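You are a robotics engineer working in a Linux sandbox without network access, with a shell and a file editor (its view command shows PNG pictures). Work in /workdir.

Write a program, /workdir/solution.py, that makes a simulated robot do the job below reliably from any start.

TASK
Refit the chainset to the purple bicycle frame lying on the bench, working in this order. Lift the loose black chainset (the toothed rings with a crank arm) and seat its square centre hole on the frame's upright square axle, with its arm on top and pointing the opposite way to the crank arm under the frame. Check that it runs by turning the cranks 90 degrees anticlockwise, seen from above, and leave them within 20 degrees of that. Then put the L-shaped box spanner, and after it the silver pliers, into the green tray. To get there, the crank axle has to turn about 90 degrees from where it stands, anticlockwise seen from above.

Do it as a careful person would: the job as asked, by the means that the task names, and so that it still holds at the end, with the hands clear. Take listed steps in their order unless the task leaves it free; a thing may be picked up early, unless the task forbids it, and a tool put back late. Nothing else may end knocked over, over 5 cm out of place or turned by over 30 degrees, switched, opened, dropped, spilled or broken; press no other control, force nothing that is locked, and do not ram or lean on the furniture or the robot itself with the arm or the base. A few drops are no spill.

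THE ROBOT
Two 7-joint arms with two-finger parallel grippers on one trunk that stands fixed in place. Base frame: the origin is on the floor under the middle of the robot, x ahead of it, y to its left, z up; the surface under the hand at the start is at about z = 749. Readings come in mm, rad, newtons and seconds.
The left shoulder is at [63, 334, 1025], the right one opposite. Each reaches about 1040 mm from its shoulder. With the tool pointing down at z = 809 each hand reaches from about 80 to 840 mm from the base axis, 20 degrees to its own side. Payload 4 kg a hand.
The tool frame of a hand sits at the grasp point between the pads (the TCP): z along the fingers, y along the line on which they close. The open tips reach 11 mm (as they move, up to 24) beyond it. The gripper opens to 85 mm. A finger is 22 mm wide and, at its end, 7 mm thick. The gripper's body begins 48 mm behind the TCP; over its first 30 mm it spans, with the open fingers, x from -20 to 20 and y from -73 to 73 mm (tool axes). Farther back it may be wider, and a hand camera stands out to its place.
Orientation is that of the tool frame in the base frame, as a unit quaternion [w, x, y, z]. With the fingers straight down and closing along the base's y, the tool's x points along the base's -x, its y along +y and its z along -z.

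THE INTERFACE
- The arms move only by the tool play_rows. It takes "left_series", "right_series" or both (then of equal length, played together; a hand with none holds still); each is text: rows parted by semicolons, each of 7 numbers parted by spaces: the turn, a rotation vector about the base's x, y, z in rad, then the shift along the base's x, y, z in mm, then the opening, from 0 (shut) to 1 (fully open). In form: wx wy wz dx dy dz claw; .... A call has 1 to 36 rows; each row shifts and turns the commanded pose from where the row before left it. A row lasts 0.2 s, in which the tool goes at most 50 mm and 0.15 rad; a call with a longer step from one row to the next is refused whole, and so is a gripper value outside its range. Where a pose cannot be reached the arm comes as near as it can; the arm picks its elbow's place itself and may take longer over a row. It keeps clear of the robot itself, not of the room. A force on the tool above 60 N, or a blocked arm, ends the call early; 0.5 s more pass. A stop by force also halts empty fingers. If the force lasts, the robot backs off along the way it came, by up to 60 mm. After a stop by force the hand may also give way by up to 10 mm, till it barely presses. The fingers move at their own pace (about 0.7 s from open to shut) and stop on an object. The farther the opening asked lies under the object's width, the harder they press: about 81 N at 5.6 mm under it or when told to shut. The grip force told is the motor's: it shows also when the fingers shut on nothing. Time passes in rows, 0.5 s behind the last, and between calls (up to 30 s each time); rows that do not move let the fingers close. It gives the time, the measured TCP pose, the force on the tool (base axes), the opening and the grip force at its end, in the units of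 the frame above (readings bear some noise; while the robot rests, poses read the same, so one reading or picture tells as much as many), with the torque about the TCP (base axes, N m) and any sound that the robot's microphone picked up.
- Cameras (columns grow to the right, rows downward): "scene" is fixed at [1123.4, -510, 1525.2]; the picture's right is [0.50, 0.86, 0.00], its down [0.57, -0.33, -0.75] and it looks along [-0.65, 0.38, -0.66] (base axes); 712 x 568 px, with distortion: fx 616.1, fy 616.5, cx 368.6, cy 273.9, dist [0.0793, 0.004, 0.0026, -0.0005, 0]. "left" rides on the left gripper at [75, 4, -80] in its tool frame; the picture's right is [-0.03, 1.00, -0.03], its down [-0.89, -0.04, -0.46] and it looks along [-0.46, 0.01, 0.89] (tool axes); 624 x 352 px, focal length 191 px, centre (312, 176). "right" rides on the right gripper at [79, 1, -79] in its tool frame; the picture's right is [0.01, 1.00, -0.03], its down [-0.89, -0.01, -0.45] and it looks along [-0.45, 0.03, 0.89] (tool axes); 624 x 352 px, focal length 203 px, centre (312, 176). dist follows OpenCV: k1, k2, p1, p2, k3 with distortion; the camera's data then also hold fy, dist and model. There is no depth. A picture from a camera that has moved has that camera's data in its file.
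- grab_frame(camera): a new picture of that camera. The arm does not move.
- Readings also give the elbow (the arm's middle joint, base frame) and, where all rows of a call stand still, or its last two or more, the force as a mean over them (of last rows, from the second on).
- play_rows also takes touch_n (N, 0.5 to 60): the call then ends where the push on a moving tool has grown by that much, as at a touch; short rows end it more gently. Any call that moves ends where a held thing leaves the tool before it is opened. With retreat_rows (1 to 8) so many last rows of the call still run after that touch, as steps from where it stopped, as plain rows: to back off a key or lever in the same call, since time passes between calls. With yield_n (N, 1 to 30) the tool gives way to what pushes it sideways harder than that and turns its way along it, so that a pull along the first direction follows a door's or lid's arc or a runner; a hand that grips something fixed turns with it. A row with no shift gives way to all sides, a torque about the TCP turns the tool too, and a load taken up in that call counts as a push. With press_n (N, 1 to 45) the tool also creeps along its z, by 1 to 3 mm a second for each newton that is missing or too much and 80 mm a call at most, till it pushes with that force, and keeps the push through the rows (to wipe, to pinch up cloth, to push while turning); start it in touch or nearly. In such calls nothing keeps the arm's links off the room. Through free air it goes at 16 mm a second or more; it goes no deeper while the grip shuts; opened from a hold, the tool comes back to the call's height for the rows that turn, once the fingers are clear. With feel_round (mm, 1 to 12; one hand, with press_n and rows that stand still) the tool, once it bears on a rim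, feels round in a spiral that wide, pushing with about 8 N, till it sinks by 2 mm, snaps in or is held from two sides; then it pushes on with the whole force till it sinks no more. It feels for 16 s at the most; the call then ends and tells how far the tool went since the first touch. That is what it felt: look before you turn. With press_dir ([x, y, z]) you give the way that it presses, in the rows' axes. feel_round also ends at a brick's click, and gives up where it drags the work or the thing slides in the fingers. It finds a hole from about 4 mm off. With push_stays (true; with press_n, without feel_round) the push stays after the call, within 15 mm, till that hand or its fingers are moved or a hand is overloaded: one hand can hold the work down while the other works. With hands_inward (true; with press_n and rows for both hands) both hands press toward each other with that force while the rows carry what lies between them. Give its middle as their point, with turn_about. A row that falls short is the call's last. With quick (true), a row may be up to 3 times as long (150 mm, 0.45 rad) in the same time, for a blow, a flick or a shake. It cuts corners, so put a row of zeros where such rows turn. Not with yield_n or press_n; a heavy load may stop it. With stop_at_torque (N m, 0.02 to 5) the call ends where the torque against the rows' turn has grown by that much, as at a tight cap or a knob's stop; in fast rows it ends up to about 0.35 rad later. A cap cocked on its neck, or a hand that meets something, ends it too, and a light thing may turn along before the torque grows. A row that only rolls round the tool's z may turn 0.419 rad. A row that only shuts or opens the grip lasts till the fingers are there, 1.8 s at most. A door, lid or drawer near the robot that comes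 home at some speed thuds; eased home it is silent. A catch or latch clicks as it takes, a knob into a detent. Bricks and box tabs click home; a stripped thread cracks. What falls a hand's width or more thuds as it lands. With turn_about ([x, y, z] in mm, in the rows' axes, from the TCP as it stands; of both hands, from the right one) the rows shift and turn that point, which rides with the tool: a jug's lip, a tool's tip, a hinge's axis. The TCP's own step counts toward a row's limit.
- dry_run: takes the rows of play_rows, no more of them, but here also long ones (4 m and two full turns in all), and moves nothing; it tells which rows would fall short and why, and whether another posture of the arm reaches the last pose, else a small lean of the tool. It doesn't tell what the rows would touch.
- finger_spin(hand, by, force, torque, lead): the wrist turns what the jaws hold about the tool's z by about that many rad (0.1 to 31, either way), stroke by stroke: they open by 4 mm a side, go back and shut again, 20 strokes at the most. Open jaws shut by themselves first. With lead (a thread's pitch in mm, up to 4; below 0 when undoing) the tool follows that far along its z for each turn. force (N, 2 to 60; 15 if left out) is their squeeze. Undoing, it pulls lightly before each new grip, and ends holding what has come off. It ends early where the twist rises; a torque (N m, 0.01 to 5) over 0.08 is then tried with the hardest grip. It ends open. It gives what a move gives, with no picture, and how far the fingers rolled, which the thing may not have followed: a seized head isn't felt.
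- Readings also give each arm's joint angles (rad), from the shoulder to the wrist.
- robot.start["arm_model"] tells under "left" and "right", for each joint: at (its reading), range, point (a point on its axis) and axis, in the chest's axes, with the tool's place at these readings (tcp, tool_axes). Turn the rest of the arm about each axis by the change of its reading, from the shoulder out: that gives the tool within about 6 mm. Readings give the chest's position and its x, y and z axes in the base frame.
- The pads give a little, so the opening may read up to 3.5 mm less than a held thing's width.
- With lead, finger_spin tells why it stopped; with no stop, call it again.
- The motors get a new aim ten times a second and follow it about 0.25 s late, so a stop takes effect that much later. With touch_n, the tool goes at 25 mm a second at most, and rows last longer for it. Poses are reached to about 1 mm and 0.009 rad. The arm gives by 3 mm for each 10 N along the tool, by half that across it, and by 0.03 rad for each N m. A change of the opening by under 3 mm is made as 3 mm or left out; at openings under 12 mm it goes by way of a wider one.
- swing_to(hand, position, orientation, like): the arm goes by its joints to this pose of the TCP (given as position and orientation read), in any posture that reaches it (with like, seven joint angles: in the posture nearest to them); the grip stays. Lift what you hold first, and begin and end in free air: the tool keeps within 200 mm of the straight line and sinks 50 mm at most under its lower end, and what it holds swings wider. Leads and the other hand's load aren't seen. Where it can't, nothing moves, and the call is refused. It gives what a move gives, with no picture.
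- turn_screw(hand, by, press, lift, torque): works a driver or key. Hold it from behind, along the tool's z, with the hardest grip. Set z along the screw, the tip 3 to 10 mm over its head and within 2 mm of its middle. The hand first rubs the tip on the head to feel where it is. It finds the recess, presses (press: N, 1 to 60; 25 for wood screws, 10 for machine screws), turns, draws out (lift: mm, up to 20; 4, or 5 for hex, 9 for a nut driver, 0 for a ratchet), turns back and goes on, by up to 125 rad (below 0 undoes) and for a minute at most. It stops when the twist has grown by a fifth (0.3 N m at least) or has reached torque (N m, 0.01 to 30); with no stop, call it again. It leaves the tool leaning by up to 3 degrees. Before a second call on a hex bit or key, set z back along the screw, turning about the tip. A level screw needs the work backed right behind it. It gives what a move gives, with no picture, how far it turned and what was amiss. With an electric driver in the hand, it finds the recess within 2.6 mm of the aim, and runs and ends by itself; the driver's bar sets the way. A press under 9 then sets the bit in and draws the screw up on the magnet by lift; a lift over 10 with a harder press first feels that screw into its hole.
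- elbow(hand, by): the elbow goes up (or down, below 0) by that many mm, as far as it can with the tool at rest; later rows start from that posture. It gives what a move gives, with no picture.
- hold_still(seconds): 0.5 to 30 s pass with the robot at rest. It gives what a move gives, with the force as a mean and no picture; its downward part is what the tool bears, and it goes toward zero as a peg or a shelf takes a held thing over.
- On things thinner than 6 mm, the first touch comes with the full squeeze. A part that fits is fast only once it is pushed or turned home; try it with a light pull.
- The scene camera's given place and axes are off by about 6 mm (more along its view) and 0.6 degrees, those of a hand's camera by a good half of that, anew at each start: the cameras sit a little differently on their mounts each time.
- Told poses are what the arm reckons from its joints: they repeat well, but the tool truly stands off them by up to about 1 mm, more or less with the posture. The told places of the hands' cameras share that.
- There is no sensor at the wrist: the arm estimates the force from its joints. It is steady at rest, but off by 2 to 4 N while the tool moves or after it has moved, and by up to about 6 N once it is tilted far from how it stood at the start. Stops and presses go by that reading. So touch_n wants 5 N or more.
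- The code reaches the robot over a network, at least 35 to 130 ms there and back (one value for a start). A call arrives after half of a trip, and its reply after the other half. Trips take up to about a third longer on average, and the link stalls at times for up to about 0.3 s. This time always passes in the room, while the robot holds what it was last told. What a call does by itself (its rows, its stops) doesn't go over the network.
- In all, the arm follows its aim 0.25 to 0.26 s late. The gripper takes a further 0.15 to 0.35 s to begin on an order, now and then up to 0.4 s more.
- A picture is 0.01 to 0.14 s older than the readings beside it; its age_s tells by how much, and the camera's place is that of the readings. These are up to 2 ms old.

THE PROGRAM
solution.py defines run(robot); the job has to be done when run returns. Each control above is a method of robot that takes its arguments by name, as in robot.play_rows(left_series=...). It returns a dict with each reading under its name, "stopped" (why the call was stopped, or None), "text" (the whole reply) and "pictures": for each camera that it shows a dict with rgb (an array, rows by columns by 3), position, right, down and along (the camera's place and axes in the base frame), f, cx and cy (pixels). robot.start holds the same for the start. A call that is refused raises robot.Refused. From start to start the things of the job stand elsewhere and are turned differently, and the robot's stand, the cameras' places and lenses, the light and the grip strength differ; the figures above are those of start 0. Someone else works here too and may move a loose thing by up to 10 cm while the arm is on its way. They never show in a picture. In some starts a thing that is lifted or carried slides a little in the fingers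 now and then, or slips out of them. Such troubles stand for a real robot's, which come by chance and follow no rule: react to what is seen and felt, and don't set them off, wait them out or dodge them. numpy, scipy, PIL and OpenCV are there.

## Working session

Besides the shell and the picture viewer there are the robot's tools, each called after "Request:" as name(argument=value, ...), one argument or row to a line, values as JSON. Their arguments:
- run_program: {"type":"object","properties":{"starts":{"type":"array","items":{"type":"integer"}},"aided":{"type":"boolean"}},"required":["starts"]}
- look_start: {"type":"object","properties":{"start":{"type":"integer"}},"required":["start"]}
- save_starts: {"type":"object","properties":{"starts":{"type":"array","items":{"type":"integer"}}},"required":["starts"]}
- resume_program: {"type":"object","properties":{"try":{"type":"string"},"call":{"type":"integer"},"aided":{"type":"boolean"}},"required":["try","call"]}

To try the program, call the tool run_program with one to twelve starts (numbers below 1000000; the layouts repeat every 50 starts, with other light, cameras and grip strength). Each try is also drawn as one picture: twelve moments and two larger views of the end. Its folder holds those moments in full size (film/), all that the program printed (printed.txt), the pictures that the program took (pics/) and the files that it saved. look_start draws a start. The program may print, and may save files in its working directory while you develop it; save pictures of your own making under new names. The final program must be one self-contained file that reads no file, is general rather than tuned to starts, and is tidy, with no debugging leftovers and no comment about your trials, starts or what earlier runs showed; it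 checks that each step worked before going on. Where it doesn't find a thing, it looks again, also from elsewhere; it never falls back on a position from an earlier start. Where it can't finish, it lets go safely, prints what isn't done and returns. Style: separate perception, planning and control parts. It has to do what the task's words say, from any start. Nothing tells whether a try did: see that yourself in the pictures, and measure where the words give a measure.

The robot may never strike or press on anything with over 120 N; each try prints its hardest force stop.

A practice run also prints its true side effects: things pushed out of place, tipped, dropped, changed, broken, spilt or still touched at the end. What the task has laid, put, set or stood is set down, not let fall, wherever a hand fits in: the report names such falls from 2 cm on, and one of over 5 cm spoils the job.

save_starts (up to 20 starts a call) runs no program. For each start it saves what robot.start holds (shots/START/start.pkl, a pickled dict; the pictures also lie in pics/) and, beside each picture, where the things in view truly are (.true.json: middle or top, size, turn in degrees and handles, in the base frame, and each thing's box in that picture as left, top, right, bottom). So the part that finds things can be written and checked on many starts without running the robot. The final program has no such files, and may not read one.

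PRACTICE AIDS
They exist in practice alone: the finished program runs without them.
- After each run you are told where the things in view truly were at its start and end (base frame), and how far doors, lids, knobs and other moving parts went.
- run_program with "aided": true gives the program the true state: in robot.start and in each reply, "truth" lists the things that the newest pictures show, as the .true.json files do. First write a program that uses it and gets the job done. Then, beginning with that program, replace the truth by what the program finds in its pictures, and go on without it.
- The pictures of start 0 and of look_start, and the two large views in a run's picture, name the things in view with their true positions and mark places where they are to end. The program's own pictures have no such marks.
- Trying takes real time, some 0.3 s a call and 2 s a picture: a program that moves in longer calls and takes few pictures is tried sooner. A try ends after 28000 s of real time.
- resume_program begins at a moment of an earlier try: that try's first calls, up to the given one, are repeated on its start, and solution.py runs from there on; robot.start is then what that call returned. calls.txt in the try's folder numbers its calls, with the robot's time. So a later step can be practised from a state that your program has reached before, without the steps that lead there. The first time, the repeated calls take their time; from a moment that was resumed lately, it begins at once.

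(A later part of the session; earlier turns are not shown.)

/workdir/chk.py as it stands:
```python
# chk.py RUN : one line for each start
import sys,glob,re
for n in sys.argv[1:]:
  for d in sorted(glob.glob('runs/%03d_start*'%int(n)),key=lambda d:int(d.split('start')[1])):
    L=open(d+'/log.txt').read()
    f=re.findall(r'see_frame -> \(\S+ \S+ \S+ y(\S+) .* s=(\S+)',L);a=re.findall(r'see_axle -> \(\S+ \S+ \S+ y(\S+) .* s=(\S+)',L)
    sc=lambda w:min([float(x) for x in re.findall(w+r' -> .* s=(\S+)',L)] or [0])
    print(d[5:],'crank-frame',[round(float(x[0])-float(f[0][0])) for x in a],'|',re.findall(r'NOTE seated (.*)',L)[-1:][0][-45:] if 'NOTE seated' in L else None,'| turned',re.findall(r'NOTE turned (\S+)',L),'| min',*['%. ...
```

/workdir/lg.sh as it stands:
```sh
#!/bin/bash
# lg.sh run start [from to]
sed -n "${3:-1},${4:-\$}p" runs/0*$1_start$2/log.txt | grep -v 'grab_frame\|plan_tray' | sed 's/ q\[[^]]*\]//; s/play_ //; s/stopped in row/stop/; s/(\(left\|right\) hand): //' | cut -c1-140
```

Request:
run_program(
  starts=[16,17,18,19,20,21,22,23,24,25,61,65],
)

```text
start 16: the program ran to its end; ended at 235 s after 111 calls; force stops 0; side effects: crank bolt tipped; crank bolt was pushed out of place; picture: runs/016_start16/film.png
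truly, at the start (base frame, mm): crank axle middle [686.0, 73.0, 824.0], turned to -0.0 degrees (shut 0.0, open 360.0); box spanner middle [340.0, -194.0, 769.0], turned -96.0 degrees; tool tray middle [536.0, 273.0, 776.0], turned -17.0 degrees; pliers middle [412.0, -502.0, 761.0], turned 27.0 degrees; crank bolt middle [494.0, 19.0, 768.0], turned -87.0 degrees
truly, at the end (base frame, mm): crank axle middle [729.0, 117.0, 823.0], turned to 93.9 degrees (shut 0.0, open 360.0); box spanner middle [501.0, 233.0, 773.0], turned 177.0 degrees; tool tray middle [536.0, 273.0, 776.0], turned -17.0 degrees; pliers middle [507.0, 305.0, 765.0], turned -102.0 degrees; derailleur cage middle [506.0, 618.0, 882.0], turned to -0.0 degrees (shut 0.0, open 70.0); swing arm middle [707.0, 357.0, 859.0], turned to -0.0 degrees (shut 0.0, open 4.0); pedal middle [424.0, -684.0, 767.0], turned 53.0 degrees; pedal platform middle [468.0, -717.0, 767.0], turned to 0.0 degrees (shut 0.0, open 360.0); spare pedal middle [362.0, -683.0, 767.0], turned -2.0 degrees; grease brush middle [621.0, -696.0, 762.0], turned -71.0 degrees; spare pedal platform middle [361.0, -738.0, 767.0], turned to 0.0 degrees (shut 0.0, open 360.0)
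truly, parts that move: crank axle turns from 0 (shut) to 360 (open) degrees: -0 at the start, -0 to 94 on the way, 93.9 at the end; pliers handle turns from -6 (shut) to 32 (open) degrees: -0 at the start, -6 to -0 on the way, -2.9 at the end; pedal platform turns from 0 (shut) to 360 (open) degrees: 0 at the start, 0 to 0 on the way, 0 at the end; spare pedal platform turns from 0 (shut) to 360 (open) degrees: 0 at the start, 0 to 0 on the way, 0 at the end; swing arm turns from 0 (shut) to 4 (open) degrees: -0 at the start, -0 to -0 on the way, -0 at the end; derailleur cage turns from 0 (shut) to 70 (open) degrees: -0 at the start, -0 to -0 on the way, -0 at the end; ninth length of chain turns from -100 (shut) to 100 (open) degrees: -0 at the start, -0 to -0 on the way, -0 at the end; tenth length of chain turns from -100 (shut) to 100 (open) degrees: -0 at the start, -0 to -0 on the way, -0 at the end
Done: getting the arms ready
Done: seating the chainset
Done: turning the cranks
Done: putting the box spanner into the tray
Done: putting the pliers into the tray

start 17: the program ran to its end; ended at 253 s after 118 calls; force stops 0; side effects: none; picture: runs/016_start17/film.png
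truly, at the start (base frame, mm): crank axle middle [728.0, 113.0, 818.0], turned to 4.7 degrees (shut 0.0, open 360.0); box spanner middle [408.0, -170.0, 763.0], turned -90.0 degrees; tool tray middle [486.0, 289.0, 771.0], turned 27.0 degrees; pliers middle [674.0, -310.0, 756.0], turned 70.0 degrees; chainset middle [691.0, -99.0, 824.0], turned -89.0 degrees; crank bolt middle [526.0, 72.0, 762.0], turned -85.0 degrees
truly, at the end (base frame, mm): crank axle middle [762.0, 160.0, 818.0], turned to 96.3 degrees (shut 0.0, open 360.0); box spanner middle [501.0, 285.0, 767.0], turned 28.0 degrees; tool tray middle [486.0, 289.0, 771.0], turned 27.0 degrees; pliers middle [516.0, 332.0, 760.0], turned 122.0 degrees; derailleur cage middle [487.0, 633.0, 876.0], turned to -0.0 degrees (shut 0.0, open 70.0); pedal middle [560.0, -569.0, 762.0], turned 35.0 degrees; spare pedal middle [492.0, -638.0, 762.0], turned 3.0 degrees; swing arm middle [715.0, 395.0, 854.0], turned to -0.0 degrees (shut 0.0, open 4.0); pedal platform middle [591.0, -614.0, 762.0], turned to 0.0 degrees (shut 0.0, open 360.0); spare pedal platform middle [495.0, -693.0, 762.0], turned to 0.0 degrees (shut 0.0, open 360.0)
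truly, parts that move: crank axle turns from 0 (shut) to 360 (open) degrees: 4.7 at the start, 4.7 to 96.3 on the way, 96.3 at the end; pedal platform turns from 0 (shut) to 360 (open) degrees: 0 at the start, 0 to 0 on the way, 0 at the end; spare pedal platform turns from 0 (shut) to 360 (open) degrees: 0 at the start, 0 to 0 on the way, 0 at the end; swing arm turns from 0 (shut) to 4 (open) degrees: -0 at the start, -0 to -0 on the way, -0 at the end; pliers handle turns from -6 (shut) to 32 (open) degrees: -0 at the start, -1.7 to -0 on the way, -1.7 at the end; eighth length of chain turns from -100 (shut) to 100 (open) degrees: 0 at the start, 0 to 0 on the way, 0 at the end; ninth length of chain turns from -100 (shut) to 100 (open) degrees: -0 at the start, -0 to -0 on the way, -0 at the end; seventh length of chain turns from -100 (shut) to 100 (open) degrees: 0 at the start, 0 to 0 on the way, 0 at the end
Done: getting the arms ready
Done: seating the chainset
Done: turning the cranks
Setback: the box spanner is no longer where it was seen
Done: putting the box spanner into the tray
Done: putting the pliers into the tray

start 18: the program ran to its end; ended at 194 s after 91 calls; force stops 0; side effects: none; picture: runs/016_start18/film.png
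truly, at the start (base frame, mm): crank axle middle [737.0, 40.0, 814.0], turned to 4.5 degrees (shut 0.0, open 360.0); box spanner middle [389.0, -229.0, 759.0], turned -96.0 degrees; tool tray middle [553.0, 162.0, 766.0], turned -13.0 degrees; pliers middle [578.0, -489.0, 751.0], turned 21.0 degrees; chainset middle [664.0, -205.0, 820.0], turned -82.0 degrees; crank bolt middle [548.0, 4.0, 758.0], turned -93.0 degrees; pliers handle middle [571.0, -483.0, 751.0], turned to -0.0 degrees (shut -6.0, open 32.0); duct tape middle [674.0, -267.0, 770.0], turned -87.0 degrees; swing arm middle [751.0, 321.0, 849.0], turned to -0.0 degrees (shut 0.0, open 4.0)
truly, at the end (base frame, mm): crank axle middle [775.0, 84.0, 813.0], turned to 98.3 degrees (shut 0.0, open 360.0); box spanner middle [534.0, 214.0, 763.0], turned -1.0 degrees; tool tray middle [553.0, 162.0, 766.0], turned -13.0 degrees; pliers middle [506.0, 144.0, 755.0], turned 80.0 degrees; derailleur cage middle [547.0, 581.0, 872.0], turned to -0.0 degrees (shut 0.0, open 70.0); pedal middle [528.0, -611.0, 757.0], turned 10.0 degrees; pedal platform middle [537.0, -665.0, 757.0], turned to 0.0 degrees (shut 0.0, open 360.0); spare pedal middle [437.0, -683.0, 757.0], turned 0.0 degrees; spare pedal platform middle [437.0, -739.0, 757.0], turned to 0.0 degrees (shut 0.0, open 360.0)
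truly, parts that move: crank axle turns from 0 (shut) to 360 (open) degrees: 4.5 at the start, 3.9 to 98.3 on the way, 98.3 at the end; pliers handle turns from -6 (shut) to 32 (open) degrees: -0 at the start, -6 to -0 on the way, -6 at the end; swing arm turns from 0 (shut) to 4 (open) degrees: -0 at the start, -0 to -0 on the way, -0 at the end; pedal platform turns from 0 (shut) to 360 (open) degrees: 0 at the start, 0 to 0 on the way, 0 at the end; spare pedal platform turns from 0 (shut) to 360 (open) degrees: 0 at the start, 0 to 0 on the way, 0 at the end; derailleur cage turns from 0 (shut) to 70 (open) degrees: -0 at the start, -0 to -0 on the way, -0 at the end; ninth length of chain turns from -100 (shut) to 100 (open) degrees: -0 at the start, -0 to -0 on the way, -0 at the end; tenth length of chain turns from -100 (shut) to 100 (open) degrees: -0 at the start, -0 to -0 on the way, -0 at the end
Done: getting the arms ready
Done: seating the chainset
Done: turning the cranks
Done: putting the box spanner into the tray
Done: putting the pliers into the tray

start 19: the program ran to its end; ended at 292 s after 138 calls; force stops 0; side effects: none; picture: runs/016_start19/film.png
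truly, at the start (base frame, mm): crank axle middle [687.0, 174.0, 812.0], turned to 4.4 degrees (shut 0.0, open 360.0); box spanner middle [369.0, -139.0, 757.0], turned -90.0 degrees; tool tray middle [566.0, 378.0, 765.0], turned -17.0 degrees; pliers middle [424.0, -338.0, 750.0], turned 143.0 degrees; crank bolt middle [491.0, 108.0, 756.0], turned -87.0 degrees; chainset middle [637.0, -48.0, 818.0], turned -74.0 degrees; pliers handle middle [422.0, -347.0, 750.0], turned to -0.0 degrees (shut -6.0, open 32.0); swing arm middle [674.0, 456.0, 848.0], turned to -0.0 degrees (shut 0.0, open 4.0)
truly, at the end (base frame, mm): crank axle middle [721.0, 221.0, 812.0], turned to 96.4 degrees (shut 0.0, open 360.0); box spanner middle [529.0, 371.0, 761.0], turned -14.0 degrees; tool tray middle [566.0, 377.0, 765.0], turned -17.0 degrees; pliers middle [522.0, 406.0, 754.0], turned -116.0 degrees; derailleur cage middle [447.0, 695.0, 871.0], turned to -0.0 degrees (shut 0.0, open 70.0); swing arm middle [674.0, 456.0, 848.0], turned to -0.0 degrees (shut 0.0, open 4.0); spare pedal middle [478.0, -569.0, 756.0], turned -39.0 degrees; pedal platform middle [565.0, -590.0, 756.0], turned to 0.0 degrees (shut 0.0, open 360.0); pedal middle [570.0, -535.0, 756.0], turned -6.0 degrees; spare pedal platform middle [444.0, -612.0, 756.0], turned to 0.0 degrees (shut 0.0, open 360.0); pliers handle middle [529.0, 404.0, 754.0], turned to -6.0 degrees (shut -6.0, open 32.0); grease brush middle [687.0, -630.0, 751.0], turned -102.0 degrees; chainset middle [642.0, 207.0, 929.0], turned 10.0 degrees
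truly, parts that move: crank axle turns from 0 (shut) to 360 (open) degrees: 4.4 at the start, 4.3 to 96.4 on the way, 96.4 at the end; pliers handle turns from -6 (shut) to 32 (open) degrees: -0 at the start, -6 to 21.9 on the way, -6 at the end; swing arm turns from 0 (shut) to 4 (open) degrees: -0 at the start, -0 to -0 on the way, -0 at the end; pedal platform turns from 0 (shut) to 360 (open) degrees: 0 at the start, 0 to 0 on the way, 0 at the end; spare pedal platform turns from 0 (shut) to 360 (open) degrees: 0 at the start, 0 to 0 on the way, 0 at the end; eighth length of chain turns from -100 (shut) to 100 (open) degrees: 0 at the start, 0 to 0 on the way, 0 at the end; sixth length of chain turns from -100 (shut) to 100 (open) degrees: -0 at the start, -0 to -0 on the way, -0 at the end; seventh length of chain turns from -100 (shut) to 100 (open) degrees: 0 at the start, 0 to 0 on the way, 0 at the end
Done: getting the arms ready
Setback: the load left the fingers on the way down
Done: seating the chainset
Done: turning the cranks
Done: putting the box spanner into the tray
Setback: the right arm stopped: stopped in row 13 (right hand): the held thing left the tool; the commanded pose is now the measured one
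Setback: the left arm stopped: stopped in row 7 (left hand): the held thing left the tool; the commanded pose is now the measured one
Done: putting the pliers into the tray

start 20: the program ran to its end; ended at 815 s after 292 calls; force stops 0; side effects: none; picture: runs/016_start20/film.png
truly, at the start (base frame, mm): crank axle middle [708.0, 17.0, 825.0], turned to 4.4 degrees (shut 0.0, open 360.0); box spanner middle [360.0, -251.0, 770.0], turned -96.0 degrees; tool tray middle [569.0, 226.0, 777.0], turned -9.0 degrees; pliers middle [469.0, -542.0, 762.0], turned 0.0 degrees; crank bolt middle [513.0, -30.0, 769.0], turned -94.0 degrees; swing arm middle [722.0, 299.0, 860.0], turned to -0.0 degrees (shut 0.0, open 4.0); chainset middle [654.0, -189.0, 831.0], turned -100.0 degrees
truly, at the end (base frame, mm): crank axle middle [746.0, 62.0, 824.0], turned to 98.6 degrees (shut 0.0, open 360.0); box spanner middle [536.0, 183.0, 774.0], turned -176.0 degrees; tool tray middle [569.0, 226.0, 777.0], turned -9.0 degrees; pliers middle [453.0, -264.0, 762.0], turned -175.0 degrees; derailleur cage middle [518.0, 559.0, 883.0], turned to -0.0 degrees (shut 0.0, open 70.0); spare pedal middle [421.0, -660.0, 768.0], turned -46.0 degrees; pedal middle [498.0, -696.0, 768.0], turned 2.0 degrees; grease brush middle [589.0, -706.0, 763.0], turned -60.0 degrees; spare pedal platform middle [381.0, -699.0, 768.0], turned to 0.0 degrees (shut 0.0, open 360.0); pedal platform middle [500.0, -752.0, 768.0], turned to 0.0 degrees (shut 0.0, open 360.0); swing arm middle [722.0, 299.0, 860.0], turned to -0.0 degrees (shut 0.0, open 4.0)
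truly, parts that move: crank axle turns from 0 (shut) to 360 (open) degrees: 4.4 at the start, 4.4 to 98.6 on the way, 98.6 at the end; swing arm turns from 0 (shut) to 4 (open) degrees: -0 at the start, -0 to -0 on the way, -0 at the end; pliers handle turns from -6 (shut) to 32 (open) degrees: -0 at the start, -6 to 32 on the way, 32 at the end; spare pedal platform turns from 0 (shut) to 360 (open) degrees: 0 at the start, 0 to 0 on the way, 0 at the end; pedal platform turns from 0 (shut) to 360 (open) degrees: 0 at the start, 0 to 0 on the way, 0 at the end; derailleur cage turns from 0 (shut) to 70 (open) degrees: -0 at the start, -0 to -0 on the way, -0 at the end; ninth length of chain turns from -100 (shut) to 100 (open) degrees: -0 at the start, -0 to -0 on the way, -0 at the end; tenth length of chain turns from -100 (shut) to 100 (open) degrees: -0 at the start, -0 to -0 on the way, -0 at the end
Done: getting the arms ready
Done: seating the chainset
Done: turning the cranks
Done: putting the box spanner into the tray
Setback: the right arm stopped: stopped in row 3 (right hand): the held thing left the tool; the commanded pose is now the measured one
Setback: the fingers shut to 0 mm, which does not fit the thing
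Setback: no hand can get at the pliers
Setback: no hand can get at the pliers
Setback: no hand can get at the pliers
Setback: no hand can get at the pliers
Setback: no hand can get at the pliers
Setback: no hand can get at the pliers
Setback: no hand can get at the pliers
Setback: no hand can get at the pliers
Setback: no hand can get at the pliers
Setback: no hand can get at the pliers
NOT done: putting the pliers into the tray

start 21: the program ran to its end; ended at 254 s after 121 calls; force stops 0; side effects: none; picture: runs/016_start21/film.png
truly, at the start (base frame, mm): crank axle middle [738.0, 30.0, 812.0], turned to 0.0 degrees (shut 0.0, open 360.0); box spanner middle [383.0, -224.0, 754.0], turned -97.0 degrees; tool tray middle [615.0, 230.0, 761.0], turned -160.0 degrees; pliers middle [549.0, -397.0, 746.0], turned 95.0 degrees; chainset middle [664.0, -210.0, 815.0], turned -111.0 degrees; duct tape middle [646.0, -263.0, 765.0], turned -111.0 degrees; crank bolt middle [531.0, 0.0, 753.0], turned -94.0 degrees; pliers handle middle [542.0, -401.0, 747.0], turned to -0.0 degrees (shut -6.0, open 32.0)
truly, at the end (base frame, mm): crank axle middle [782.0, 70.0, 812.0], turned to 92.9 degrees (shut 0.0, open 360.0); box spanner middle [559.0, 263.0, 758.0], turned 35.0 degrees; tool tray middle [615.0, 230.0, 761.0], turned -160.0 degrees; pliers middle [592.0, 185.0, 750.0], turned -66.0 degrees; derailleur cage middle [575.0, 579.0, 873.0], turned to -0.0 degrees (shut 0.0, open 70.0); pedal middle [476.0, -644.0, 752.0], turned 41.0 degrees; pedal platform middle [513.0, -685.0, 752.0], turned to 0.0 degrees (shut 0.0, open 360.0); spare pedal middle [363.0, -648.0, 752.0], turned 35.0 degrees; spare pedal platform middle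 [395.0, -693.0, 752.0], turned to 0.0 degrees (shut 0.0, open 360.0); grease brush middle [594.0, -718.0, 747.0], turned -91.0 degrees
truly, parts that move: crank axle turns from 0 (shut) to 360 (open) degrees: 0 at the start, 0 to 92.9 on the way, 92.9 at the end; pliers handle turns from -6 (shut) to 32 (open) degrees: -0 at the start, -6 to -0 on the way, -6 at the end; pedal platform turns from 0 (shut) to 360 (open) degrees: 0 at the start, 0 to 0 on the way, 0 at the end; spare pedal platform turns from 0 (shut) to 360 (open) degrees: 0 at the start, 0 to 0 on the way, 0 at the end; swing arm turns from 0 (shut) to 4 (open) degrees: -0 at the start, -0 to -0 on the way, -0 at the end; derailleur cage turns from 0 (shut) to 70 (open) degrees: -0 at the start, -0 to -0 on the way, -0 at the end; ninth length of chain turns from -100 (shut) to 100 (open) degrees: -0 at the start, -0 to -0 on the way, -0 at the end; tenth length of chain turns from -100 (shut) to 100 (open) degrees: -0 at the start, -0 to -0 on the way, -0 at the end
Done: getting the arms ready
Done: seating the chainset
Done: turning the cranks
Done: putting the box spanner into the tray
Setback: the fingers shut to 0 mm, which does not fit the thing
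Done: putting the pliers into the tray

start 22: the program ran to its end; ended at 173 s after 88 calls; force stops 0; side effects: none; picture: runs/016_start22/film.png
truly, at the start (base frame, mm): crank axle middle [738.0, 98.0, 812.0], turned to 1.6 degrees (shut 0.0, open 360.0); box spanner middle [407.0, -187.0, 757.0], turned -92.0 degrees; tool tray middle [541.0, 180.0, 765.0], turned -178.0 degrees; pliers middle [568.0, -433.0, 750.0], turned 58.0 degrees; crank bolt middle [549.0, 51.0, 756.0], turned -84.0 degrees; chainset middle [646.0, -124.0, 818.0], turned -101.0 degrees; duct tape middle [643.0, -187.0, 769.0], turned -99.0 degrees
truly, at the end (base frame, mm): crank axle middle [777.0, 142.0, 812.0], turned to 95.0 degrees (shut 0.0, open 360.0); box spanner middle [492.0, 162.0, 760.0], turned -9.0 degrees; tool tray middle [541.0, 180.0, 765.0], turned -178.0 degrees; pliers middle [491.0, 207.0, 765.0], turned -83.0 degrees; derailleur cage middle [529.0, 632.0, 870.0], turned to -0.0 degrees (shut 0.0, open 70.0); spare pedal middle [449.0, -655.0, 756.0], turned -2.0 degrees; pedal middle [595.0, -670.0, 756.0], turned -46.0 degrees; pedal platform middle [555.0, -708.0, 756.0], turned to 0.0 degrees (shut 0.0, open 360.0); spare pedal platform middle [447.0, -711.0, 756.0], turned to 0.0 degrees (shut 0.0, open 360.0); swing arm middle [743.0, 380.0, 848.0], turned to -0.0 degrees (shut 0.0, open 4.0)
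truly, parts that move: crank axle turns from 0 (shut) to 360 (open) degrees: 1.6 at the start, 1.6 to 95 on the way, 95 at the end; pliers handle turns from -6 (shut) to 32 (open) degrees: -0 at the start, -6 to -0 on the way, -5 at the end; pedal platform turns from 0 (shut) to 360 (open) degrees: 0 at the start, 0 to 0 on the way, 0 at the end; spare pedal platform turns from 0 (shut) to 360 (open) degrees: 0 at the start, 0 to 0 on the way, 0 at the end; swing arm turns from 0 (shut) to 4 (open) degrees: -0 at the start, -0 to -0 on the way, -0 at the end; eighth length of chain turns from -100 (shut) to 100 (open) degrees: 0 at the start, 0 to 0 on the way, 0 at the end; seventh length of chain turns from -100 (shut) to 100 (open) degrees: 0 at the start, 0 to 0 on the way, 0 at the end; ninth length of chain turns from -100 (shut) to 100 (open) degrees: -0 at the start, -0 to -0 on the way, -0 at the end
Done: getting the arms ready
Done: seating the chainset
Done: turning the cranks
Done: putting the box spanner into the tray
Done: putting the pliers into the tray

start 23: the program ran to its end; ended at 316 s after 144 calls; force stops 0; side effects: none; picture: runs/016_start23/film.png
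truly, at the start (base frame, mm): crank axle middle [663.0, -49.0, 808.0], turned to 4.5 degrees (shut 0.0, open 360.0); box spanner middle [295.0, -288.0, 753.0], turned -101.0 degrees; tool tray middle [553.0, 158.0, 761.0], turned -3.0 degrees; pliers middle [353.0, -468.0, 746.0], turned -84.0 degrees; chainset middle [563.0, -246.0, 814.0], turned -101.0 degrees; duct tape middle [543.0, -323.0, 765.0], turned -104.0 degrees; pliers handle middle [361.0, -464.0, 746.0], turned to -0.0 degrees (shut -6.0, open 32.0); crank bolt middle [461.0, -63.0, 752.0], turned -92.0 degrees
truly, at the end (base frame, mm): crank axle middle [705.0, -9.0, 808.0], turned to 96.7 degrees (shut 0.0, open 360.0); box spanner middle [523.0, 105.0, 757.0], turned -170.0 degrees; tool tray middle [553.0, 158.0, 761.0], turned -3.0 degrees; pliers middle [504.0, 192.0, 750.0], turned -92.0 degrees; derailleur cage middle [519.0, 506.0, 867.0], turned to -0.0 degrees (shut 0.0, open 70.0)
truly, parts that move: crank axle turns from 0 (shut) to 360 (open) degrees: 4.5 at the start, 4.1 to 96.7 on the way, 96.7 at the end; pliers handle turns from -6 (shut) to 32 (open) degrees: -0 at the start, -6 to -0 on the way, -6 at the end; swing arm turns from 0 (shut) to 4 (open) degrees: -0 at the start, -0 to -0 on the way, -0 at the end; derailleur cage turns from 0 (shut) to 70 (open) degrees: -0 at the start, -0 to -0 on the way, -0 at the end; ninth length of chain turns from -100 (shut) to 100 (open) degrees: -0 at the start, -0 to -0 on the way, -0 at the end; tenth length of chain turns from -100 (shut) to 100 (open) degrees: -0 at the start, -0 to -0 on the way, -0 at the end; eighth length of chain turns from -100 (shut) to 100 (open) degrees: 0 at the start, 0 to 0 on the way, 0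 at the end; seventh length of chain turns from -100 (shut) to 100 (open) degrees: 0 at the start, 0 to 0 on the way, 0 at the end
Done: getting the arms ready
Setback: the chainset is no longer in the fingers as it was taken
Done: seating the chainset
Done: turning the cranks
Done: putting the box spanner into the tray
Setback: the fingers shut to 0 mm, which does not fit the thing
Setback: the right arm stopped: stopped in row 9 (right hand): the held thing left the tool; the commanded pose is now the measured one
Done: putting the pliers into the tray

start 24: the program ran to its end; ended at 243 s after 108 calls; force stops 0; side effects: none; picture: runs/016_start24/film.png
truly, at the start (base frame, mm): crank axle middle [749.0, 8.0, 820.0], turned to 4.5 degrees (shut 0.0, open 360.0); box spanner middle [382.0, -232.0, 765.0], turned -100.0 degrees; tool tray middle [623.0, 194.0, 772.0], turned -54.0 degrees; pliers middle [396.0, -520.0, 757.0], turned -162.0 degrees; chainset middle [665.0, -203.0, 826.0], turned -95.0 degrees; crank bolt middle [551.0, -10.0, 764.0], turned -91.0 degrees; duct tape middle [667.0, -268.0, 776.0], turned -98.0 degrees
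truly, at the end (base frame, mm): crank axle middle [791.0, 49.0, 819.0], turned to 97.7 degrees (shut 0.0, open 360.0); box spanner middle [620.0, 216.0, 769.0], turned 127.0 degrees; tool tray middle [623.0, 194.0, 772.0], turned -54.0 degrees; pliers middle [573.0, 220.0, 761.0], turned -143.0 degrees; derailleur cage middle [604.0, 562.0, 878.0], turned to -0.0 degrees (shut 0.0, open 70.0); pedal middle [408.0, -672.0, 763.0], turned 49.0 degrees; pedal platform middle [450.0, -708.0, 763.0], turned to 0.0 degrees (shut 0.0, open 360.0); spare pedal middle [314.0, -675.0, 763.0], turned -10.0 degrees
truly, parts that move: crank axle turns from 0 (shut) to 360 (open) degrees: 4.5 at the start, 4.5 to 97.7 on the way, 97.7 at the end; pliers handle turns from -6 (shut) to 32 (open) degrees: -0 at the start, -6 to -0 on the way, -6 at the end; pedal platform turns from 0 (shut) to 360 (open) degrees: 0 at the start, 0 to 0 on the way, 0 at the end; swing arm turns from 0 (shut) to 4 (open) degrees: -0 at the start, -0 to -0 on the way, -0 at the end; derailleur cage turns from 0 (shut) to 70 (open) degrees: -0 at the start, -0 to -0 on the way, -0 at the end; ninth length of chain turns from -100 (shut) to 100 (open) degrees: -0 at the start, -0 to -0 on the way, -0 at the end; tenth length of chain turns from -100 (shut) to 100 (open) degrees: -0 at the start, -0 to -0 on the way, -0 at the end; eighth length of chain turns from -100 (shut) to 100 (open) degrees: 0 at the start, 0 to 0 on the way, 0 at the end
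Done: getting the arms ready
Done: seating the chainset
Done: turning the cranks
Done: putting the box spanner into the tray
Done: putting the pliers into the tray

start 25: the program ran to its end; ended at 210 s after 105 calls; force stops 0; side effects: none; picture: runs/016_start25/film.png
truly, at the start (base frame, mm): crank axle middle [728.0, 97.0, 808.0], turned to 0.1 degrees (shut 0.0, open 360.0); box spanner middle [403.0, -192.0, 753.0], turned -91.0 degrees; tool tray middle [442.0, 466.0, 761.0], turned -94.0 degrees; pliers middle [642.0, -396.0, 746.0], turned 53.0 degrees; chainset middle [655.0, -130.0, 814.0], turned -80.0 degrees; crank bolt middle [542.0, 41.0, 752.0], turned -91.0 degrees
truly, at the end (base frame, mm): crank axle middle [767.0, 140.0, 808.0], turned to 92.1 degrees (shut 0.0, open 360.0); box spanner middle [454.0, 424.0, 757.0], turned 86.0 degrees; tool tray middle [442.0, 466.0, 761.0], turned -94.0 degrees; pliers middle [423.0, 510.0, 750.0], turned 178.0 degrees; derailleur cage middle [508.0, 625.0, 867.0], turned to -0.0 degrees (shut 0.0, open 70.0); spare pedal middle [451.0, -599.0, 752.0], turned 2.0 degrees; pliers handle middle [424.0, 503.0, 750.0], turned to -6.0 degrees (shut -6.0, open 32.0); spare pedal platform middle [454.0, -654.0, 752.0], turned to 0.0 degrees (shut 0.0, open 360.0); pedal middle [569.0, -645.0, 752.0], turned 2.0 degrees; swing arm middle [727.0, 379.0, 844.0], turned to -0.0 degrees (shut 0.0, open 4.0); pedal platform middle [571.0, -701.0, 752.0], turned to 0.0 degrees (shut 0.0, open 360.0)
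truly, parts that move: crank axle turns from 0 (shut) to 360 (open) degrees: 0.1 at the start, -0.8 to 92.1 on the way, 92.1 at the end; spare pedal platform turns from 0 (shut) to 360 (open) degrees: 0 at the start, 0 to 0 on the way, 0 at the end; pedal platform turns from 0 (shut) to 360 (open) degrees: 0 at the start, 0 to 0 on the way, 0 at the end; swing arm turns from 0 (shut) to 4 (open) degrees: -0 at the start, -0 to -0 on the way, -0 at the end; eighth length of chain turns from -100 (shut) to 100 (open) degrees: 0 at the start, 0 to 0 on the way, 0 at the end; seventh length of chain turns from -100 (shut) to 100 (open) degrees: 0 at the start, 0 to 0 on the way, 0 at the end; ninth length of chain turns from -100 (shut) to 100 (open) degrees: -0 at the start, -0 to -0 on the way, -0 at the end; fifth length of chain turns from -100 (shut) to 100 (open) degrees: -0 at the start, -0 to -0 on the way, -0 at the end
Done: getting the arms ready
Done: seating the chainset
Done: turning the cranks
Done: putting the box spanner into the tray
Done: putting the pliers into the tray

start 61: the program ran to its end; ended at 184 s after 89 calls; force stops 0; side effects: none; picture: runs/016_start61/film.png
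truly, at the start (base frame, mm): crank axle middle [652.0, 110.0, 814.0], turned to 4.5 degrees (shut 0.0, open 360.0); box spanner middle [342.0, -201.0, 759.0], turned -89.0 degrees; tool tray middle [385.0, 197.0, 767.0], turned 11.0 degrees; pliers middle [540.0, -343.0, 752.0], turned -69.0 degrees; chainset middle [614.0, -97.0, 820.0], turned -80.0 degrees; duct tape middle [622.0, -155.0, 771.0], turned -84.0 degrees; pliers handle middle [546.0, -336.0, 752.0], turned to -0.0 degrees (shut -6.0, open 32.0); crank bolt middle [456.0, 43.0, 758.0], turned -84.0 degrees
truly, at the end (base frame, mm): crank axle middle [685.0, 159.0, 814.0], turned to 97.3 degrees (shut 0.0, open 360.0); box spanner middle [350.0, 186.0, 763.0], turned 11.0 degrees; tool tray middle [385.0, 197.0, 767.0], turned 11.0 degrees; pliers middle [413.0, 227.0, 756.0], turned 103.0 degrees; derailleur cage middle [395.0, 623.0, 873.0], turned to -0.0 degrees (shut 0.0, open 70.0); swing arm middle [630.0, 391.0, 850.0], turned to -0.0 degrees (shut 0.0, open 4.0); pedal middle [540.0, -583.0, 758.0], turned -37.0 degrees; pedal platform middle [507.0, -627.0, 758.0], turned to 0.0 degrees (shut 0.0, open 360.0); spare pedal middle [412.0, -623.0, 758.0], turned -43.0 degrees; spare pedal platform middle [373.0, -663.0, 758.0], turned to 0.0 degrees (shut 0.0, open 360.0); bicycle chain middle [693.0, 599.0, 751.0], turned -85.0 degrees; grease brush middle [657.0, -700.0, 753.0], turned -123.0 degrees
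truly, parts that move: crank axle turns from 0 (shut) to 360 (open) degrees: 4.5 at the start, 4.5 to 97.3 on the way, 97.3 at the end; pliers handle turns from -6 (shut) to 32 (open) degrees: -0 at the start, -6 to -0 on the way, -6 at the end; pedal platform turns from 0 (shut) to 360 (open) degrees: 0 at the start, 0 to 0 on the way, 0 at the end; spare pedal platform turns from 0 (shut) to 360 (open) degrees: 0 at the start, 0 to 0 on the way, 0 at the end; swing arm turns from 0 (shut) to 4 (open) degrees: -0 at the start, -0 to -0 on the way, -0 at the end; seventh length of chain turns from -100 (shut) to 100 (open) degrees: 0 at the start, 0 to 0 on the way, 0 at the end; eighth length of chain turns from -100 (shut) to 100 (open) degrees: 0 at the start, 0 to 0 on the way, 0 at the end; ninth length of chain turns from -100 (shut) to 100 (open) degrees: -0 at the start, -0 to -0 on the way, -0 at the end
Done: getting the arms ready
Done: seating the chainset
Done: turning the cranks
Done: putting the box spanner into the tray
Done: putting the pliers into the tray

start 65: the program ran to its end; ended at 241 s after 124 calls; force stops 0; side effects: none; picture: runs/016_start65/film.png
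truly, at the start (base frame, mm): crank axle middle [658.0, 86.0, 813.0], turned to 4.5 degrees (shut 0.0, open 360.0); box spanner middle [327.0, -204.0, 758.0], turned -93.0 degrees; tool tray middle [433.0, 298.0, 766.0], turned -76.0 degrees; pliers middle [520.0, -313.0, 751.0], turned -89.0 degrees; crank bolt middle [452.0, 27.0, 757.0], turned -85.0 degrees; chainset middle [569.0, -137.0, 819.0], turned -107.0 degrees; duct tape middle [561.0, -203.0, 770.0], turned -106.0 degrees; swing arm middle [655.0, 368.0, 849.0], turned to -0.0 degrees (shut 0.0, open 4.0); pliers handle middle [528.0, -309.0, 751.0], turned to -0.0 degrees (shut -6.0, open 32.0)
truly, at the end (base frame, mm): crank axle middle [693.0, 132.0, 813.0], turned to 97.1 degrees (shut 0.0, open 360.0); box spanner middle [440.0, 314.0, 762.0], turned 104.0 degrees; tool tray middle [433.0, 298.0, 766.0], turned -76.0 degrees; pliers middle [402.0, 337.0, 755.0], turned -164.0 degrees; derailleur cage middle [436.0, 615.0, 871.0], turned to -0.0 degrees (shut 0.0, open 70.0); swing arm middle [655.0, 368.0, 849.0], turned to -0.0 degrees (shut 0.0, open 4.0); pedal middle [455.0, -656.0, 757.0], turned 11.0 degrees; pedal platform middle [465.0, -711.0, 757.0], turned to 0.0 degrees (shut 0.0, open 360.0); spare pedal middle [363.0, -646.0, 757.0], turned -2.0 degrees; spare pedal platform middle [361.0, -701.0, 757.0], turned to 0.0 degrees (shut 0.0, open 360.0); grease brush middle [614.0, -731.0, 752.0], turned -56.0 degrees
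truly, parts that move: crank axle turns from 0 (shut) to 360 (open) degrees: 4.5 at the start, 4.1 to 97.1 on the way, 97.1 at the end; swing arm turns from 0 (shut) to 4 (open) degrees: -0 at the start, -0 to -0 on the way, -0 at the end; pliers handle turns from -6 (shut) to 32 (open) degrees: -0 at the start, -6 to -0 on the way, -6 at the end; pedal platform turns from 0 (shut) to 360 (open) degrees: 0 at the start, 0 to 0 on the way, 0 at the end; spare pedal platform turns from 0 (shut) to 360 (open) degrees: 0 at the start, 0 to 0 on the way, 0 at the end; eighth length of chain turns from -100 (shut) to 100 (open) degrees: 0 at the start, 0 to 0 on the way, 0 at the end; ninth length of chain turns from -100 (shut) to 100 (open) degrees: -0 at the start, -0 to -0 on the way, -0 at the end; thirteenth length of chain turns from -100 (shut) to 100 (open) degrees: -0 at the start, -0 to -0 on the way, -0 at the end
Done: getting the arms ready
Done: seating the chainset
Done: turning the cranks
Done: putting the box spanner into the tray
Setback: the fingers shut to 0 mm, which does not fit the thing
Done: putting the pliers into the tray
```

```bash
cd /workdir && python3 chk.py 16; echo == 16;  ./lg.sh 16 16 | awk '/Done: turning/{p=1} p' | grep -v 'n[12]  ' | cut -c1-105;  echo == 22;  ./lg.sh 16 22 | awk '/Done: turning/{p=1} p' | grep -v 'n[12]  ' | cut -c1-105; echo == 20; ./lg.sh 16 20 | awk '/Done: putting/{p=1} p' | grep -v 'n[1]  ' | head -42 | cut -c1-105
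```

```text
016_start16 crank-frame [-93] | snap [2.1 1.8 0. ] | turned ['91.70'] | min 0.53 0.91 0.94 0.74 0.88 0.56 0.88 0.70 | 2nd touch 0
016_start17 crank-frame [-90] | snap [ 0.4 -0.4 -0.3] | turned ['91.67'] | min 0.48 0.89 0.92 0.86 0.96 0.95 0.75 0.85 | 2nd touch 0
016_start18 crank-frame [-90] |  [ 0.7 -0.4  1.9] | turned ['92.79'] | min 0.48 0.96 0.97 0.68 0.83 0.98 0.70 0.77 | 2nd touch 0
016_start19 crank-frame [-91] | snap [ 0.  -0.3 -0.7] | turned ['92.02'] | min 0.49 0.91 0.68 0.79 0.70 0.66 0.71 0.86 | 2nd touch 0
016_start20 crank-frame [-88] | snap [ 0.3 -0.3 -0.3] | turned ['91.69'] | min 0.45 0.83 0.89 0.77 0.90 0.57 0.72 0.78 | 2nd touch 0
016_start21 crank-frame [-95] | snap [0.7 0.9 0.8] | turned ['92.44'] | min 0.45 0.95 0.89 0.78 0.68 0.47 0.84 0.88 | 2nd touch 0
016_start22 crank-frame [-93] | snap [-0.1 -0.2  0.2] | turned ['92.76'] | min 0.47 0.92 0.98 0.82 0.65 0.50 0.80 0.83 | 2nd touch 1
016_start23 crank-frame [-91] |  [-0.3  0.3  0. ] | turned ['91.97'] | min 0.43 0.98 0.74 0.80 0.97 0.82 0.86 0.69 | 2nd touch 1
016_start24 crank-frame [-90] |  [-0.1 -0.2  2.3] | turned ['92.07'] | min 0.43 0.97 0.90 0.61 0.98 0.63 0.86 0.82 | 2nd touch 0
016_start25 crank-frame [-96] | snap [-1.1 -0.8 -0.9] | turned ['92.64'] | min 0.34 0.91 0.96 0.87 0.60 0.51 0.74 0.86 | 2nd touch 0
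016_start61 crank-frame [-90] |  [-0.2 -0.4  1.3] | turned ['92.20'] | min 0.47 0.85 0.98 0.85 0.97 0.72 0.81 0.88 | 2nd touch 0
016_start65 crank-frame [-91] | snap [-0.1 -0.4  0.6] | turned ['92.18'] | min 0.56 0.86 0.97 0.82 0.98 0.83 0.73 0.81 | 2nd touch 1
== 16
PRINT Done: turning the cranks
56 t116 l n15  (499.5 559.8 1149.6 y-0.2 t0.3) op85.1 F[-1.5, -1.5, 1.7]  
    see_tray -> (545.1 278.2 756.3 y164.0 t0.0) s=0.98  0.2s
    see_tool -> (322.8 -179.5 756.3 y-98.5 t0.0) s=0.88  1.0s
59 t125 l n25  (322.7 -179.7 841.2 y81.6 t0.2) op85.1 F[-1.0, -1.2, 2.0]  
    see_tool_closely -> (362.7 -227.8 756.3 y-93.9 t0.0) s=0.88  0.3s
61 t127 l n5  (362.9 -228.5 842.4 y86.4 t0.2) op85.1 F[-0.7, -2.8, 0.5]  
    see_tool_closely -> (370.1 -236.6 756.3 y-94.2 t0.0) s=0.70  0.2s
65 t134 l n28 {'touch_n': 6} (370.4 -235.9 779.5 y85.5 t0.2) op43.3 F[-0.9, -1.4, 1.7] stop 15 the force 
68 t142 l n27  (516.0 261.1 874.6 y-4.2 t0.1) op19.2 F[-1.9, -0.8, -0.5]  
    see_tray_closely -> (543.7 272.9 756.3 y165.0 t0.0) s=0.61  0.1s
70 t144 l n3  (512.9 254.4 839.1 y-2.9 t0.5) op19.2 F[-0.6, -1.1, -0.4]  
71 t148 l n32 {'touch_n': 8} (515.3 254.7 786.0 y-2.9 t0.6) op19.2 F[-1.2, -0.8, 8.9] stop 20 the force o
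73 t151 l n4  (514.4 255.2 876.1 y-2.7 t0.2) op35.1 F[-1.4, -1.5, 1.0]  
    see_tool_closely -> (512.2 250.0 759.3 y179.9 t0.0) s=0.81  0.3s
PRINT Done: putting the box spanner into the tray
76 t157 l n15  (499.8 559.6 1150.7 y-0.3 t0.2) op84.7 F[-1.6, -3.6, 0.0]  
    see_tray -> (545.6 279.0 756.3 y164.3 t0.0) s=0.88  0.2s
    see_tool -> (398.6 -470.1 756.3 y111.7 t0.0) s=0.95  3.1s
79 t164 r n13  (471.8 -124.0 1086.6 y0.1 t0.2) op85.1 F[-0.4, -1.1, -0.1]  
    see_clutter -> [[ 180. -432.  768.    6.]  [ 180. -420.  0.0s
    plan_handover_place -> (480.0 -60.0 756.3 y-120.0 t0.0)  0.4s
81 t168 r n16  (406.1 -488.4 841.2 y-68.7 t0.4) op85.1 F[-0.1, -2.2, -0.7]  
    see_tool_closely -> (397.3 -473.3 756.3 y111.8 t0.0) s=0.97  0.7s
85 t175 r n28 {'touch_n': 6} (405.5 -491.6 778.6 y-68.1 t0.1) op40.3 F[-1.0, -0.1, 0.4] stop 14 the force
88 t183 r n21  (489.9 -43.0 872.6 y59.9 t0.1) op16.6 F[0.5, -0.3, -4.1]  
89 t185 r n3  (489.8 -41.4 836.7 y59.9 t0.1) op16.6 F[0.0, -1.2, -3.7]  
90 t189 r n32 {'touch_n': 8} (491.0 -42.3 781.9 y60.3 t0.3) op16.6 F[-0.4, -0.3, -1.5] stop 19 the force 
92 t192 r n4  (489.8 -42.2 871.9 y60.3 t0.1) op32.9 F[-1.7, -0.7, -0.6]  
    see_tool_closely -> (479.6 -60.3 756.3 y-119.5 t0.0) s=0.95  0.7s
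95 t199 r n20  (499.5 -560.5 1150.3 y-0.0 t0.3) op85.1 F[0.7, 0.0, -0.1]  
96 t205 l n23  (489.0 -41.8 842.0 y-119.6 t0.1) op84.7 F[1.3, -2.7, -0.3]  
    see_tool_closely -> (478.0 -60.1 756.3 y-119.4 t0.0) s=0.95  0.7s
100 t211 l n28 {'touch_n': 6} (488.5 -43.3 778.9 y-119.6 t0.2) op40.7 F[-0.2, -1.6, 1.6] stop 15 the forc
103 t220 l n29  (521.3 312.1 874.0 y-15.7 t0.4) op20.0 F[0.0, -1.9, -1.7]  
    see_tray_closely -> (543.8 272.8 756.3 y163.2 t0.0) s=0.56  0.1s
105 t222 l n3  (521.0 305.8 840.2 y-16.8 t0.2) op20.0 F[-0.2, -3.4, -2.0]  
106 t226 l n32 {'touch_n': 8} (520.1 306.0 786.7 y-16.7 t0.3) op20.0 F[-0.5, -3.1, -2.3] stop 19 the forc
108 t229 l n4  (519.5 305.2 876.9 y-16.7 t0.4) op36.3 F[-0.2, -2.3, 0.8]  
    see_tool_closely -> (539.6 296.2 759.3 y-14.7 t0.0) s=0.97  0.6s
PRINT Done: putting the pliers into the tray
111 t235 l n14  (500.8 560.1 1149.9 y-0.3 t0.0) op85.1 F[0.6, -2.8, 0.7]  
== 22
PRINT Done: turning the cranks
51 t95 l n15  (500.1 559.1 1150.0 y-0.1 t0.3) op85.3 F[0.3, 1.0, -1.0]  
    see_tray -> (545.6 183.2 744.6 y2.2 t0.0) s=0.66  0.2s
    see_tool -> (389.7 -173.6 744.6 y-92.6 t0.0) s=0.80  1.0s
54 t101 r n20  (389.6 -173.4 830.1 y87.6 t0.3) op85.3 F[1.1, -1.2, -0.4]  
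    see_tool_closely -> (385.9 -173.8 744.6 y-91.9 t0.0) s=0.83  0.3s
58 t108 r n28 {'touch_n': 6} (386.1 -173.8 766.6 y87.9 t0.1) op42.8 F[1.3, -1.6, 0.5] stop 14 the force o
61 t114 r n17  (474.1 150.6 862.9 y170.2 t0.4) op19.1 F[2.1, 0.9, -2.6]  
    see_tray_closely -> (545.9 175.8 744.6 y2.2 t0.0) s=0.50  0.1s
63 t115 r n3  (475.6 142.7 827.9 y170.4 t0.3) op19.1 F[1.7, -0.1, -2.9]  
64 t120 r n32 {'touch_n': 8} (476.4 143.3 773.9 y170.2 t0.3) op19.1 F[1.8, -0.9, -1.4] stop 19 the force 
66 t122 r n4  (475.6 142.7 864.1 y170.2 t0.3) op35.3 F[1.5, 0.8, -0.6]  
    see_tool_closely -> (477.8 139.8 747.6 y-9.9 t0.0) s=0.97  0.3s
PRINT Done: putting the box spanner into the tray
    see_tray -> (545.6 184.1 744.6 y2.5 t0.0) s=0.65  0.2s
70 t131 r n30  (499.8 -560.5 1149.1 y-0.1 t0.2) op85.3 F[1.0, 0.3, -0.4]  
    see_tool -> (543.5 -414.1 744.6 y143.7 t0.0) s=0.95  3.2s
72 t138 r n14  (559.2 -425.6 829.9 y-36.2 t0.1) op85.3 F[0.5, 0.3, 0.1]  
    see_tool_closely -> (544.9 -418.0 744.6 y143.6 t0.0) s=0.97  0.7s
76 t145 r n28 {'touch_n': 6} (560.6 -429.6 767.1 y-36.7 t0.0) op40.3 F[2.0, -1.0, 0.6] stop 15 the force 
79 t155 r n33  (500.8 210.9 862.6 y-177.5 t0.2) op17.6 F[1.1, 0.0, -2.5]  
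    see_tray_closely -> (546.0 178.5 744.6 y3.4 t0.0) s=0.71  0.1s
81 t156 r n3  (500.0 206.4 827.4 y-176.4 t0.4) op17.6 F[0.6, 0.1, -2.5]  
82 t159 r n32 {'touch_n': 8} (500.2 206.5 786.7 y-176.4 t0.3) op17.6 F[1.5, -0.5, -2.2] stop 14 the force
83 t161 r n23 {'touch_n': 12} (500.3 206.3 786.7 y-176.7 t0.3) op17.6 F[1.7, 0.3, -0.6] stop 6 the force 
85 t164 r n4  (500.3 205.7 876.2 y-176.6 t0.3) op33.6 F[0.6, -0.4, -1.4]  
    see_tool_closely -> (519.1 206.9 747.6 y4.1 t0.0) s=0.95  0.6s
PRINT Done: putting the pliers into the tray
88 t173 r n31  (500.4 -560.2 1149.9 y0.2 t0.0) op85.3 F[0.9, -0.9, 1.1]  
== 20
PRINT Done: putting the box spanner into the tray
71 t147 l n16  (499.5 560.5 1149.5 y-0.2 t0.3) op85.2 F[0.8, -0.4, -1.0]  
    see_tray -> (575.3 233.1 758.0 y171.3 t0.0) s=0.91  0.2s
    see_tool -> (469.6 -506.5 758.0 y84.9 t0.0) s=0.94  3.0s
74 t154 r n12  (512.3 -169.6 1087.5 y-0.1 t0.1) op85.2 F[1.7, -0.3, -0.4]  
    see_clutter -> [[ 228. -456.  768.    6.]  [ 228. -444.  0.0s
    plan_handover_place -> (460.0 -200.0 758.0 y90.0 t0.0)  0.4s
76 t159 r n19  (467.9 -526.3 843.4 y-94.8 t0.1) op85.2 F[0.3, -0.7, 0.9]  
    see_tool_closely -> (468.8 -509.7 758.0 y85.1 t0.0) s=0.97  0.7s
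78 t160 r n2  (467.1 -530.1 818.2 y-94.8 t0.1) op85.2 F[-0.4, -2.2, 0.6]  
79 t162 r n2  (467.2 -530.0 818.4 y-94.8 t0.1) op40.0 F[-0.4, -2.1, 0.6]  
80 t166 r n28 {'touch_n': 6} (467.6 -530.2 779.8 y-95.3 t0.1) op40.0 F[1.5, -1.3, 1.5] stop 15 the force 
82 t168 r n2  (467.5 -530.1 783.0 y-95.2 t0.1) op16.8 F[0.1, -1.5, -0.4]  
83 t172 r n16  (459.6 -219.5 873.4 y-90.0 t0.1) op16.8 F[0.2, -1.2, -2.8]  
84 t173 r n3  (459.8 -220.0 838.4 y-90.0 t0.3) op0.0 F[-0.1, -0.7, -0.3] stop 3 the held thing 
PRINT Setback: the right arm stopped: stop 3 the held thing left the tool; the commanded pose is now the 
85 t174 l n2  (499.7 559.7 1149.8 y-0.2 t0.3) op85.2 F[-0.3, -0.6, -0.3]  
86 t175 r n2  (459.7 -220.0 838.6 y-90.0 t0.2) op0.0 F[-0.2, -0.7, -0.3]  
87 t177 r n2  (459.7 -220.0 838.6 y-90.0 t0.2) op16.0 F[-0.2, -0.7, -0.4]  
88 t178 r n4  (459.5 -220.1 928.6 y-90.0 t0.2) op16.0 F[0.8, -1.4, -0.3]  
89 t180 r n2  (459.6 -220.1 928.5 y-90.0 t0.2) op85.2 F[0.8, -1.4, -0.3]  
    see_tray -> (575.8 233.7 758.0 y171.3 t0.0) s=0.90  0.2s
91 t184 r n18  (500.3 -559.8 1149.3 y-0.3 t0.2) op85.2 F[-0.1, -0.3, 0.3]  
    see_tool -> (528.6 -192.7 758.0 y101.9 t0.0) s=0.94  2.9s
93 t190 r n12  (512.8 -169.1 1088.2 y0.3 t0.4) op85.2 F[0.1, -1.0, 0.4]  
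    see_clutter -> [[ 228. -468.  768.    6.]  [ 228. -456.  0.0s
    plan_handover_place -> (420.0 -240.0 758.0 y90.0 t0.0)  0.4s
95 t196 r n20  (532.3 -211.7 843.1 y101.9 t0.4) op85.2 F[0.0, -0.8, 0.1]  
    see_tool_closely -> (527.6 -193.2 758.0 y102.1 t0.0) s=0.97  0.7s
97 t197 r n2  (532.3 -212.5 819.0 y101.9 t0.1) op85.2 F[-0.2, -0.6, 0.2]  
98 t199 r n2  (532.3 -212.6 819.1 y101.9 t0.1) op39.5 F[-0.2, -0.5, 0.2]  
99 t203 r n28 {'touch_n': 6} (531.4 -212.8 779.7 y101.9 t0.1) op39.5 F[0.3, -0.9, 1.5] stop 15 the force 
101 t205 r n2  (531.7 -212.5 783.0 y102.3 t0.3) op0.0 F[1.1, -0.8, -0.2]  
PRINT Setback: the fingers shut to 0 mm, which does not fit the thing
102 t206 l n2  (499.7 559.7 1149.8 y-0.2 t0.3) op85.2 F[0.6, 0.2, -0.3]  
103 t207 r n2  (531.7 -212.5 783.1 y102.3 t0.3) op0.0 F[1.1, -0.8, -0.2]  
104 t209 r n2  (531.7 -212.5 783.1 y102.3 t0.3) op16.0 F[1.1, -0.9, -0.3]  
105 t210 r n4  (531.8 -212.8 873.8 y102.3 t0.3) op16.0 F[0.9, -0.5, -0.8]  
106 t212 r n2  (531.8 -212.7 873.5 y102.3 t0.3) op84.8 F[0.9, -0.5, -0.7]  
    see_tray -> (575.7 233.7 758.0 y171.2 t0.0) s=0.90  0.2s
108 t217 r n21  (500.0 -560.2 1149.6 y-0.3 t0.2) op84.8 F[0.6, -1.6, -0.4]  
    rejected (429.3 -215.5 758.0 y126.9 t0.0) s=0.41
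```

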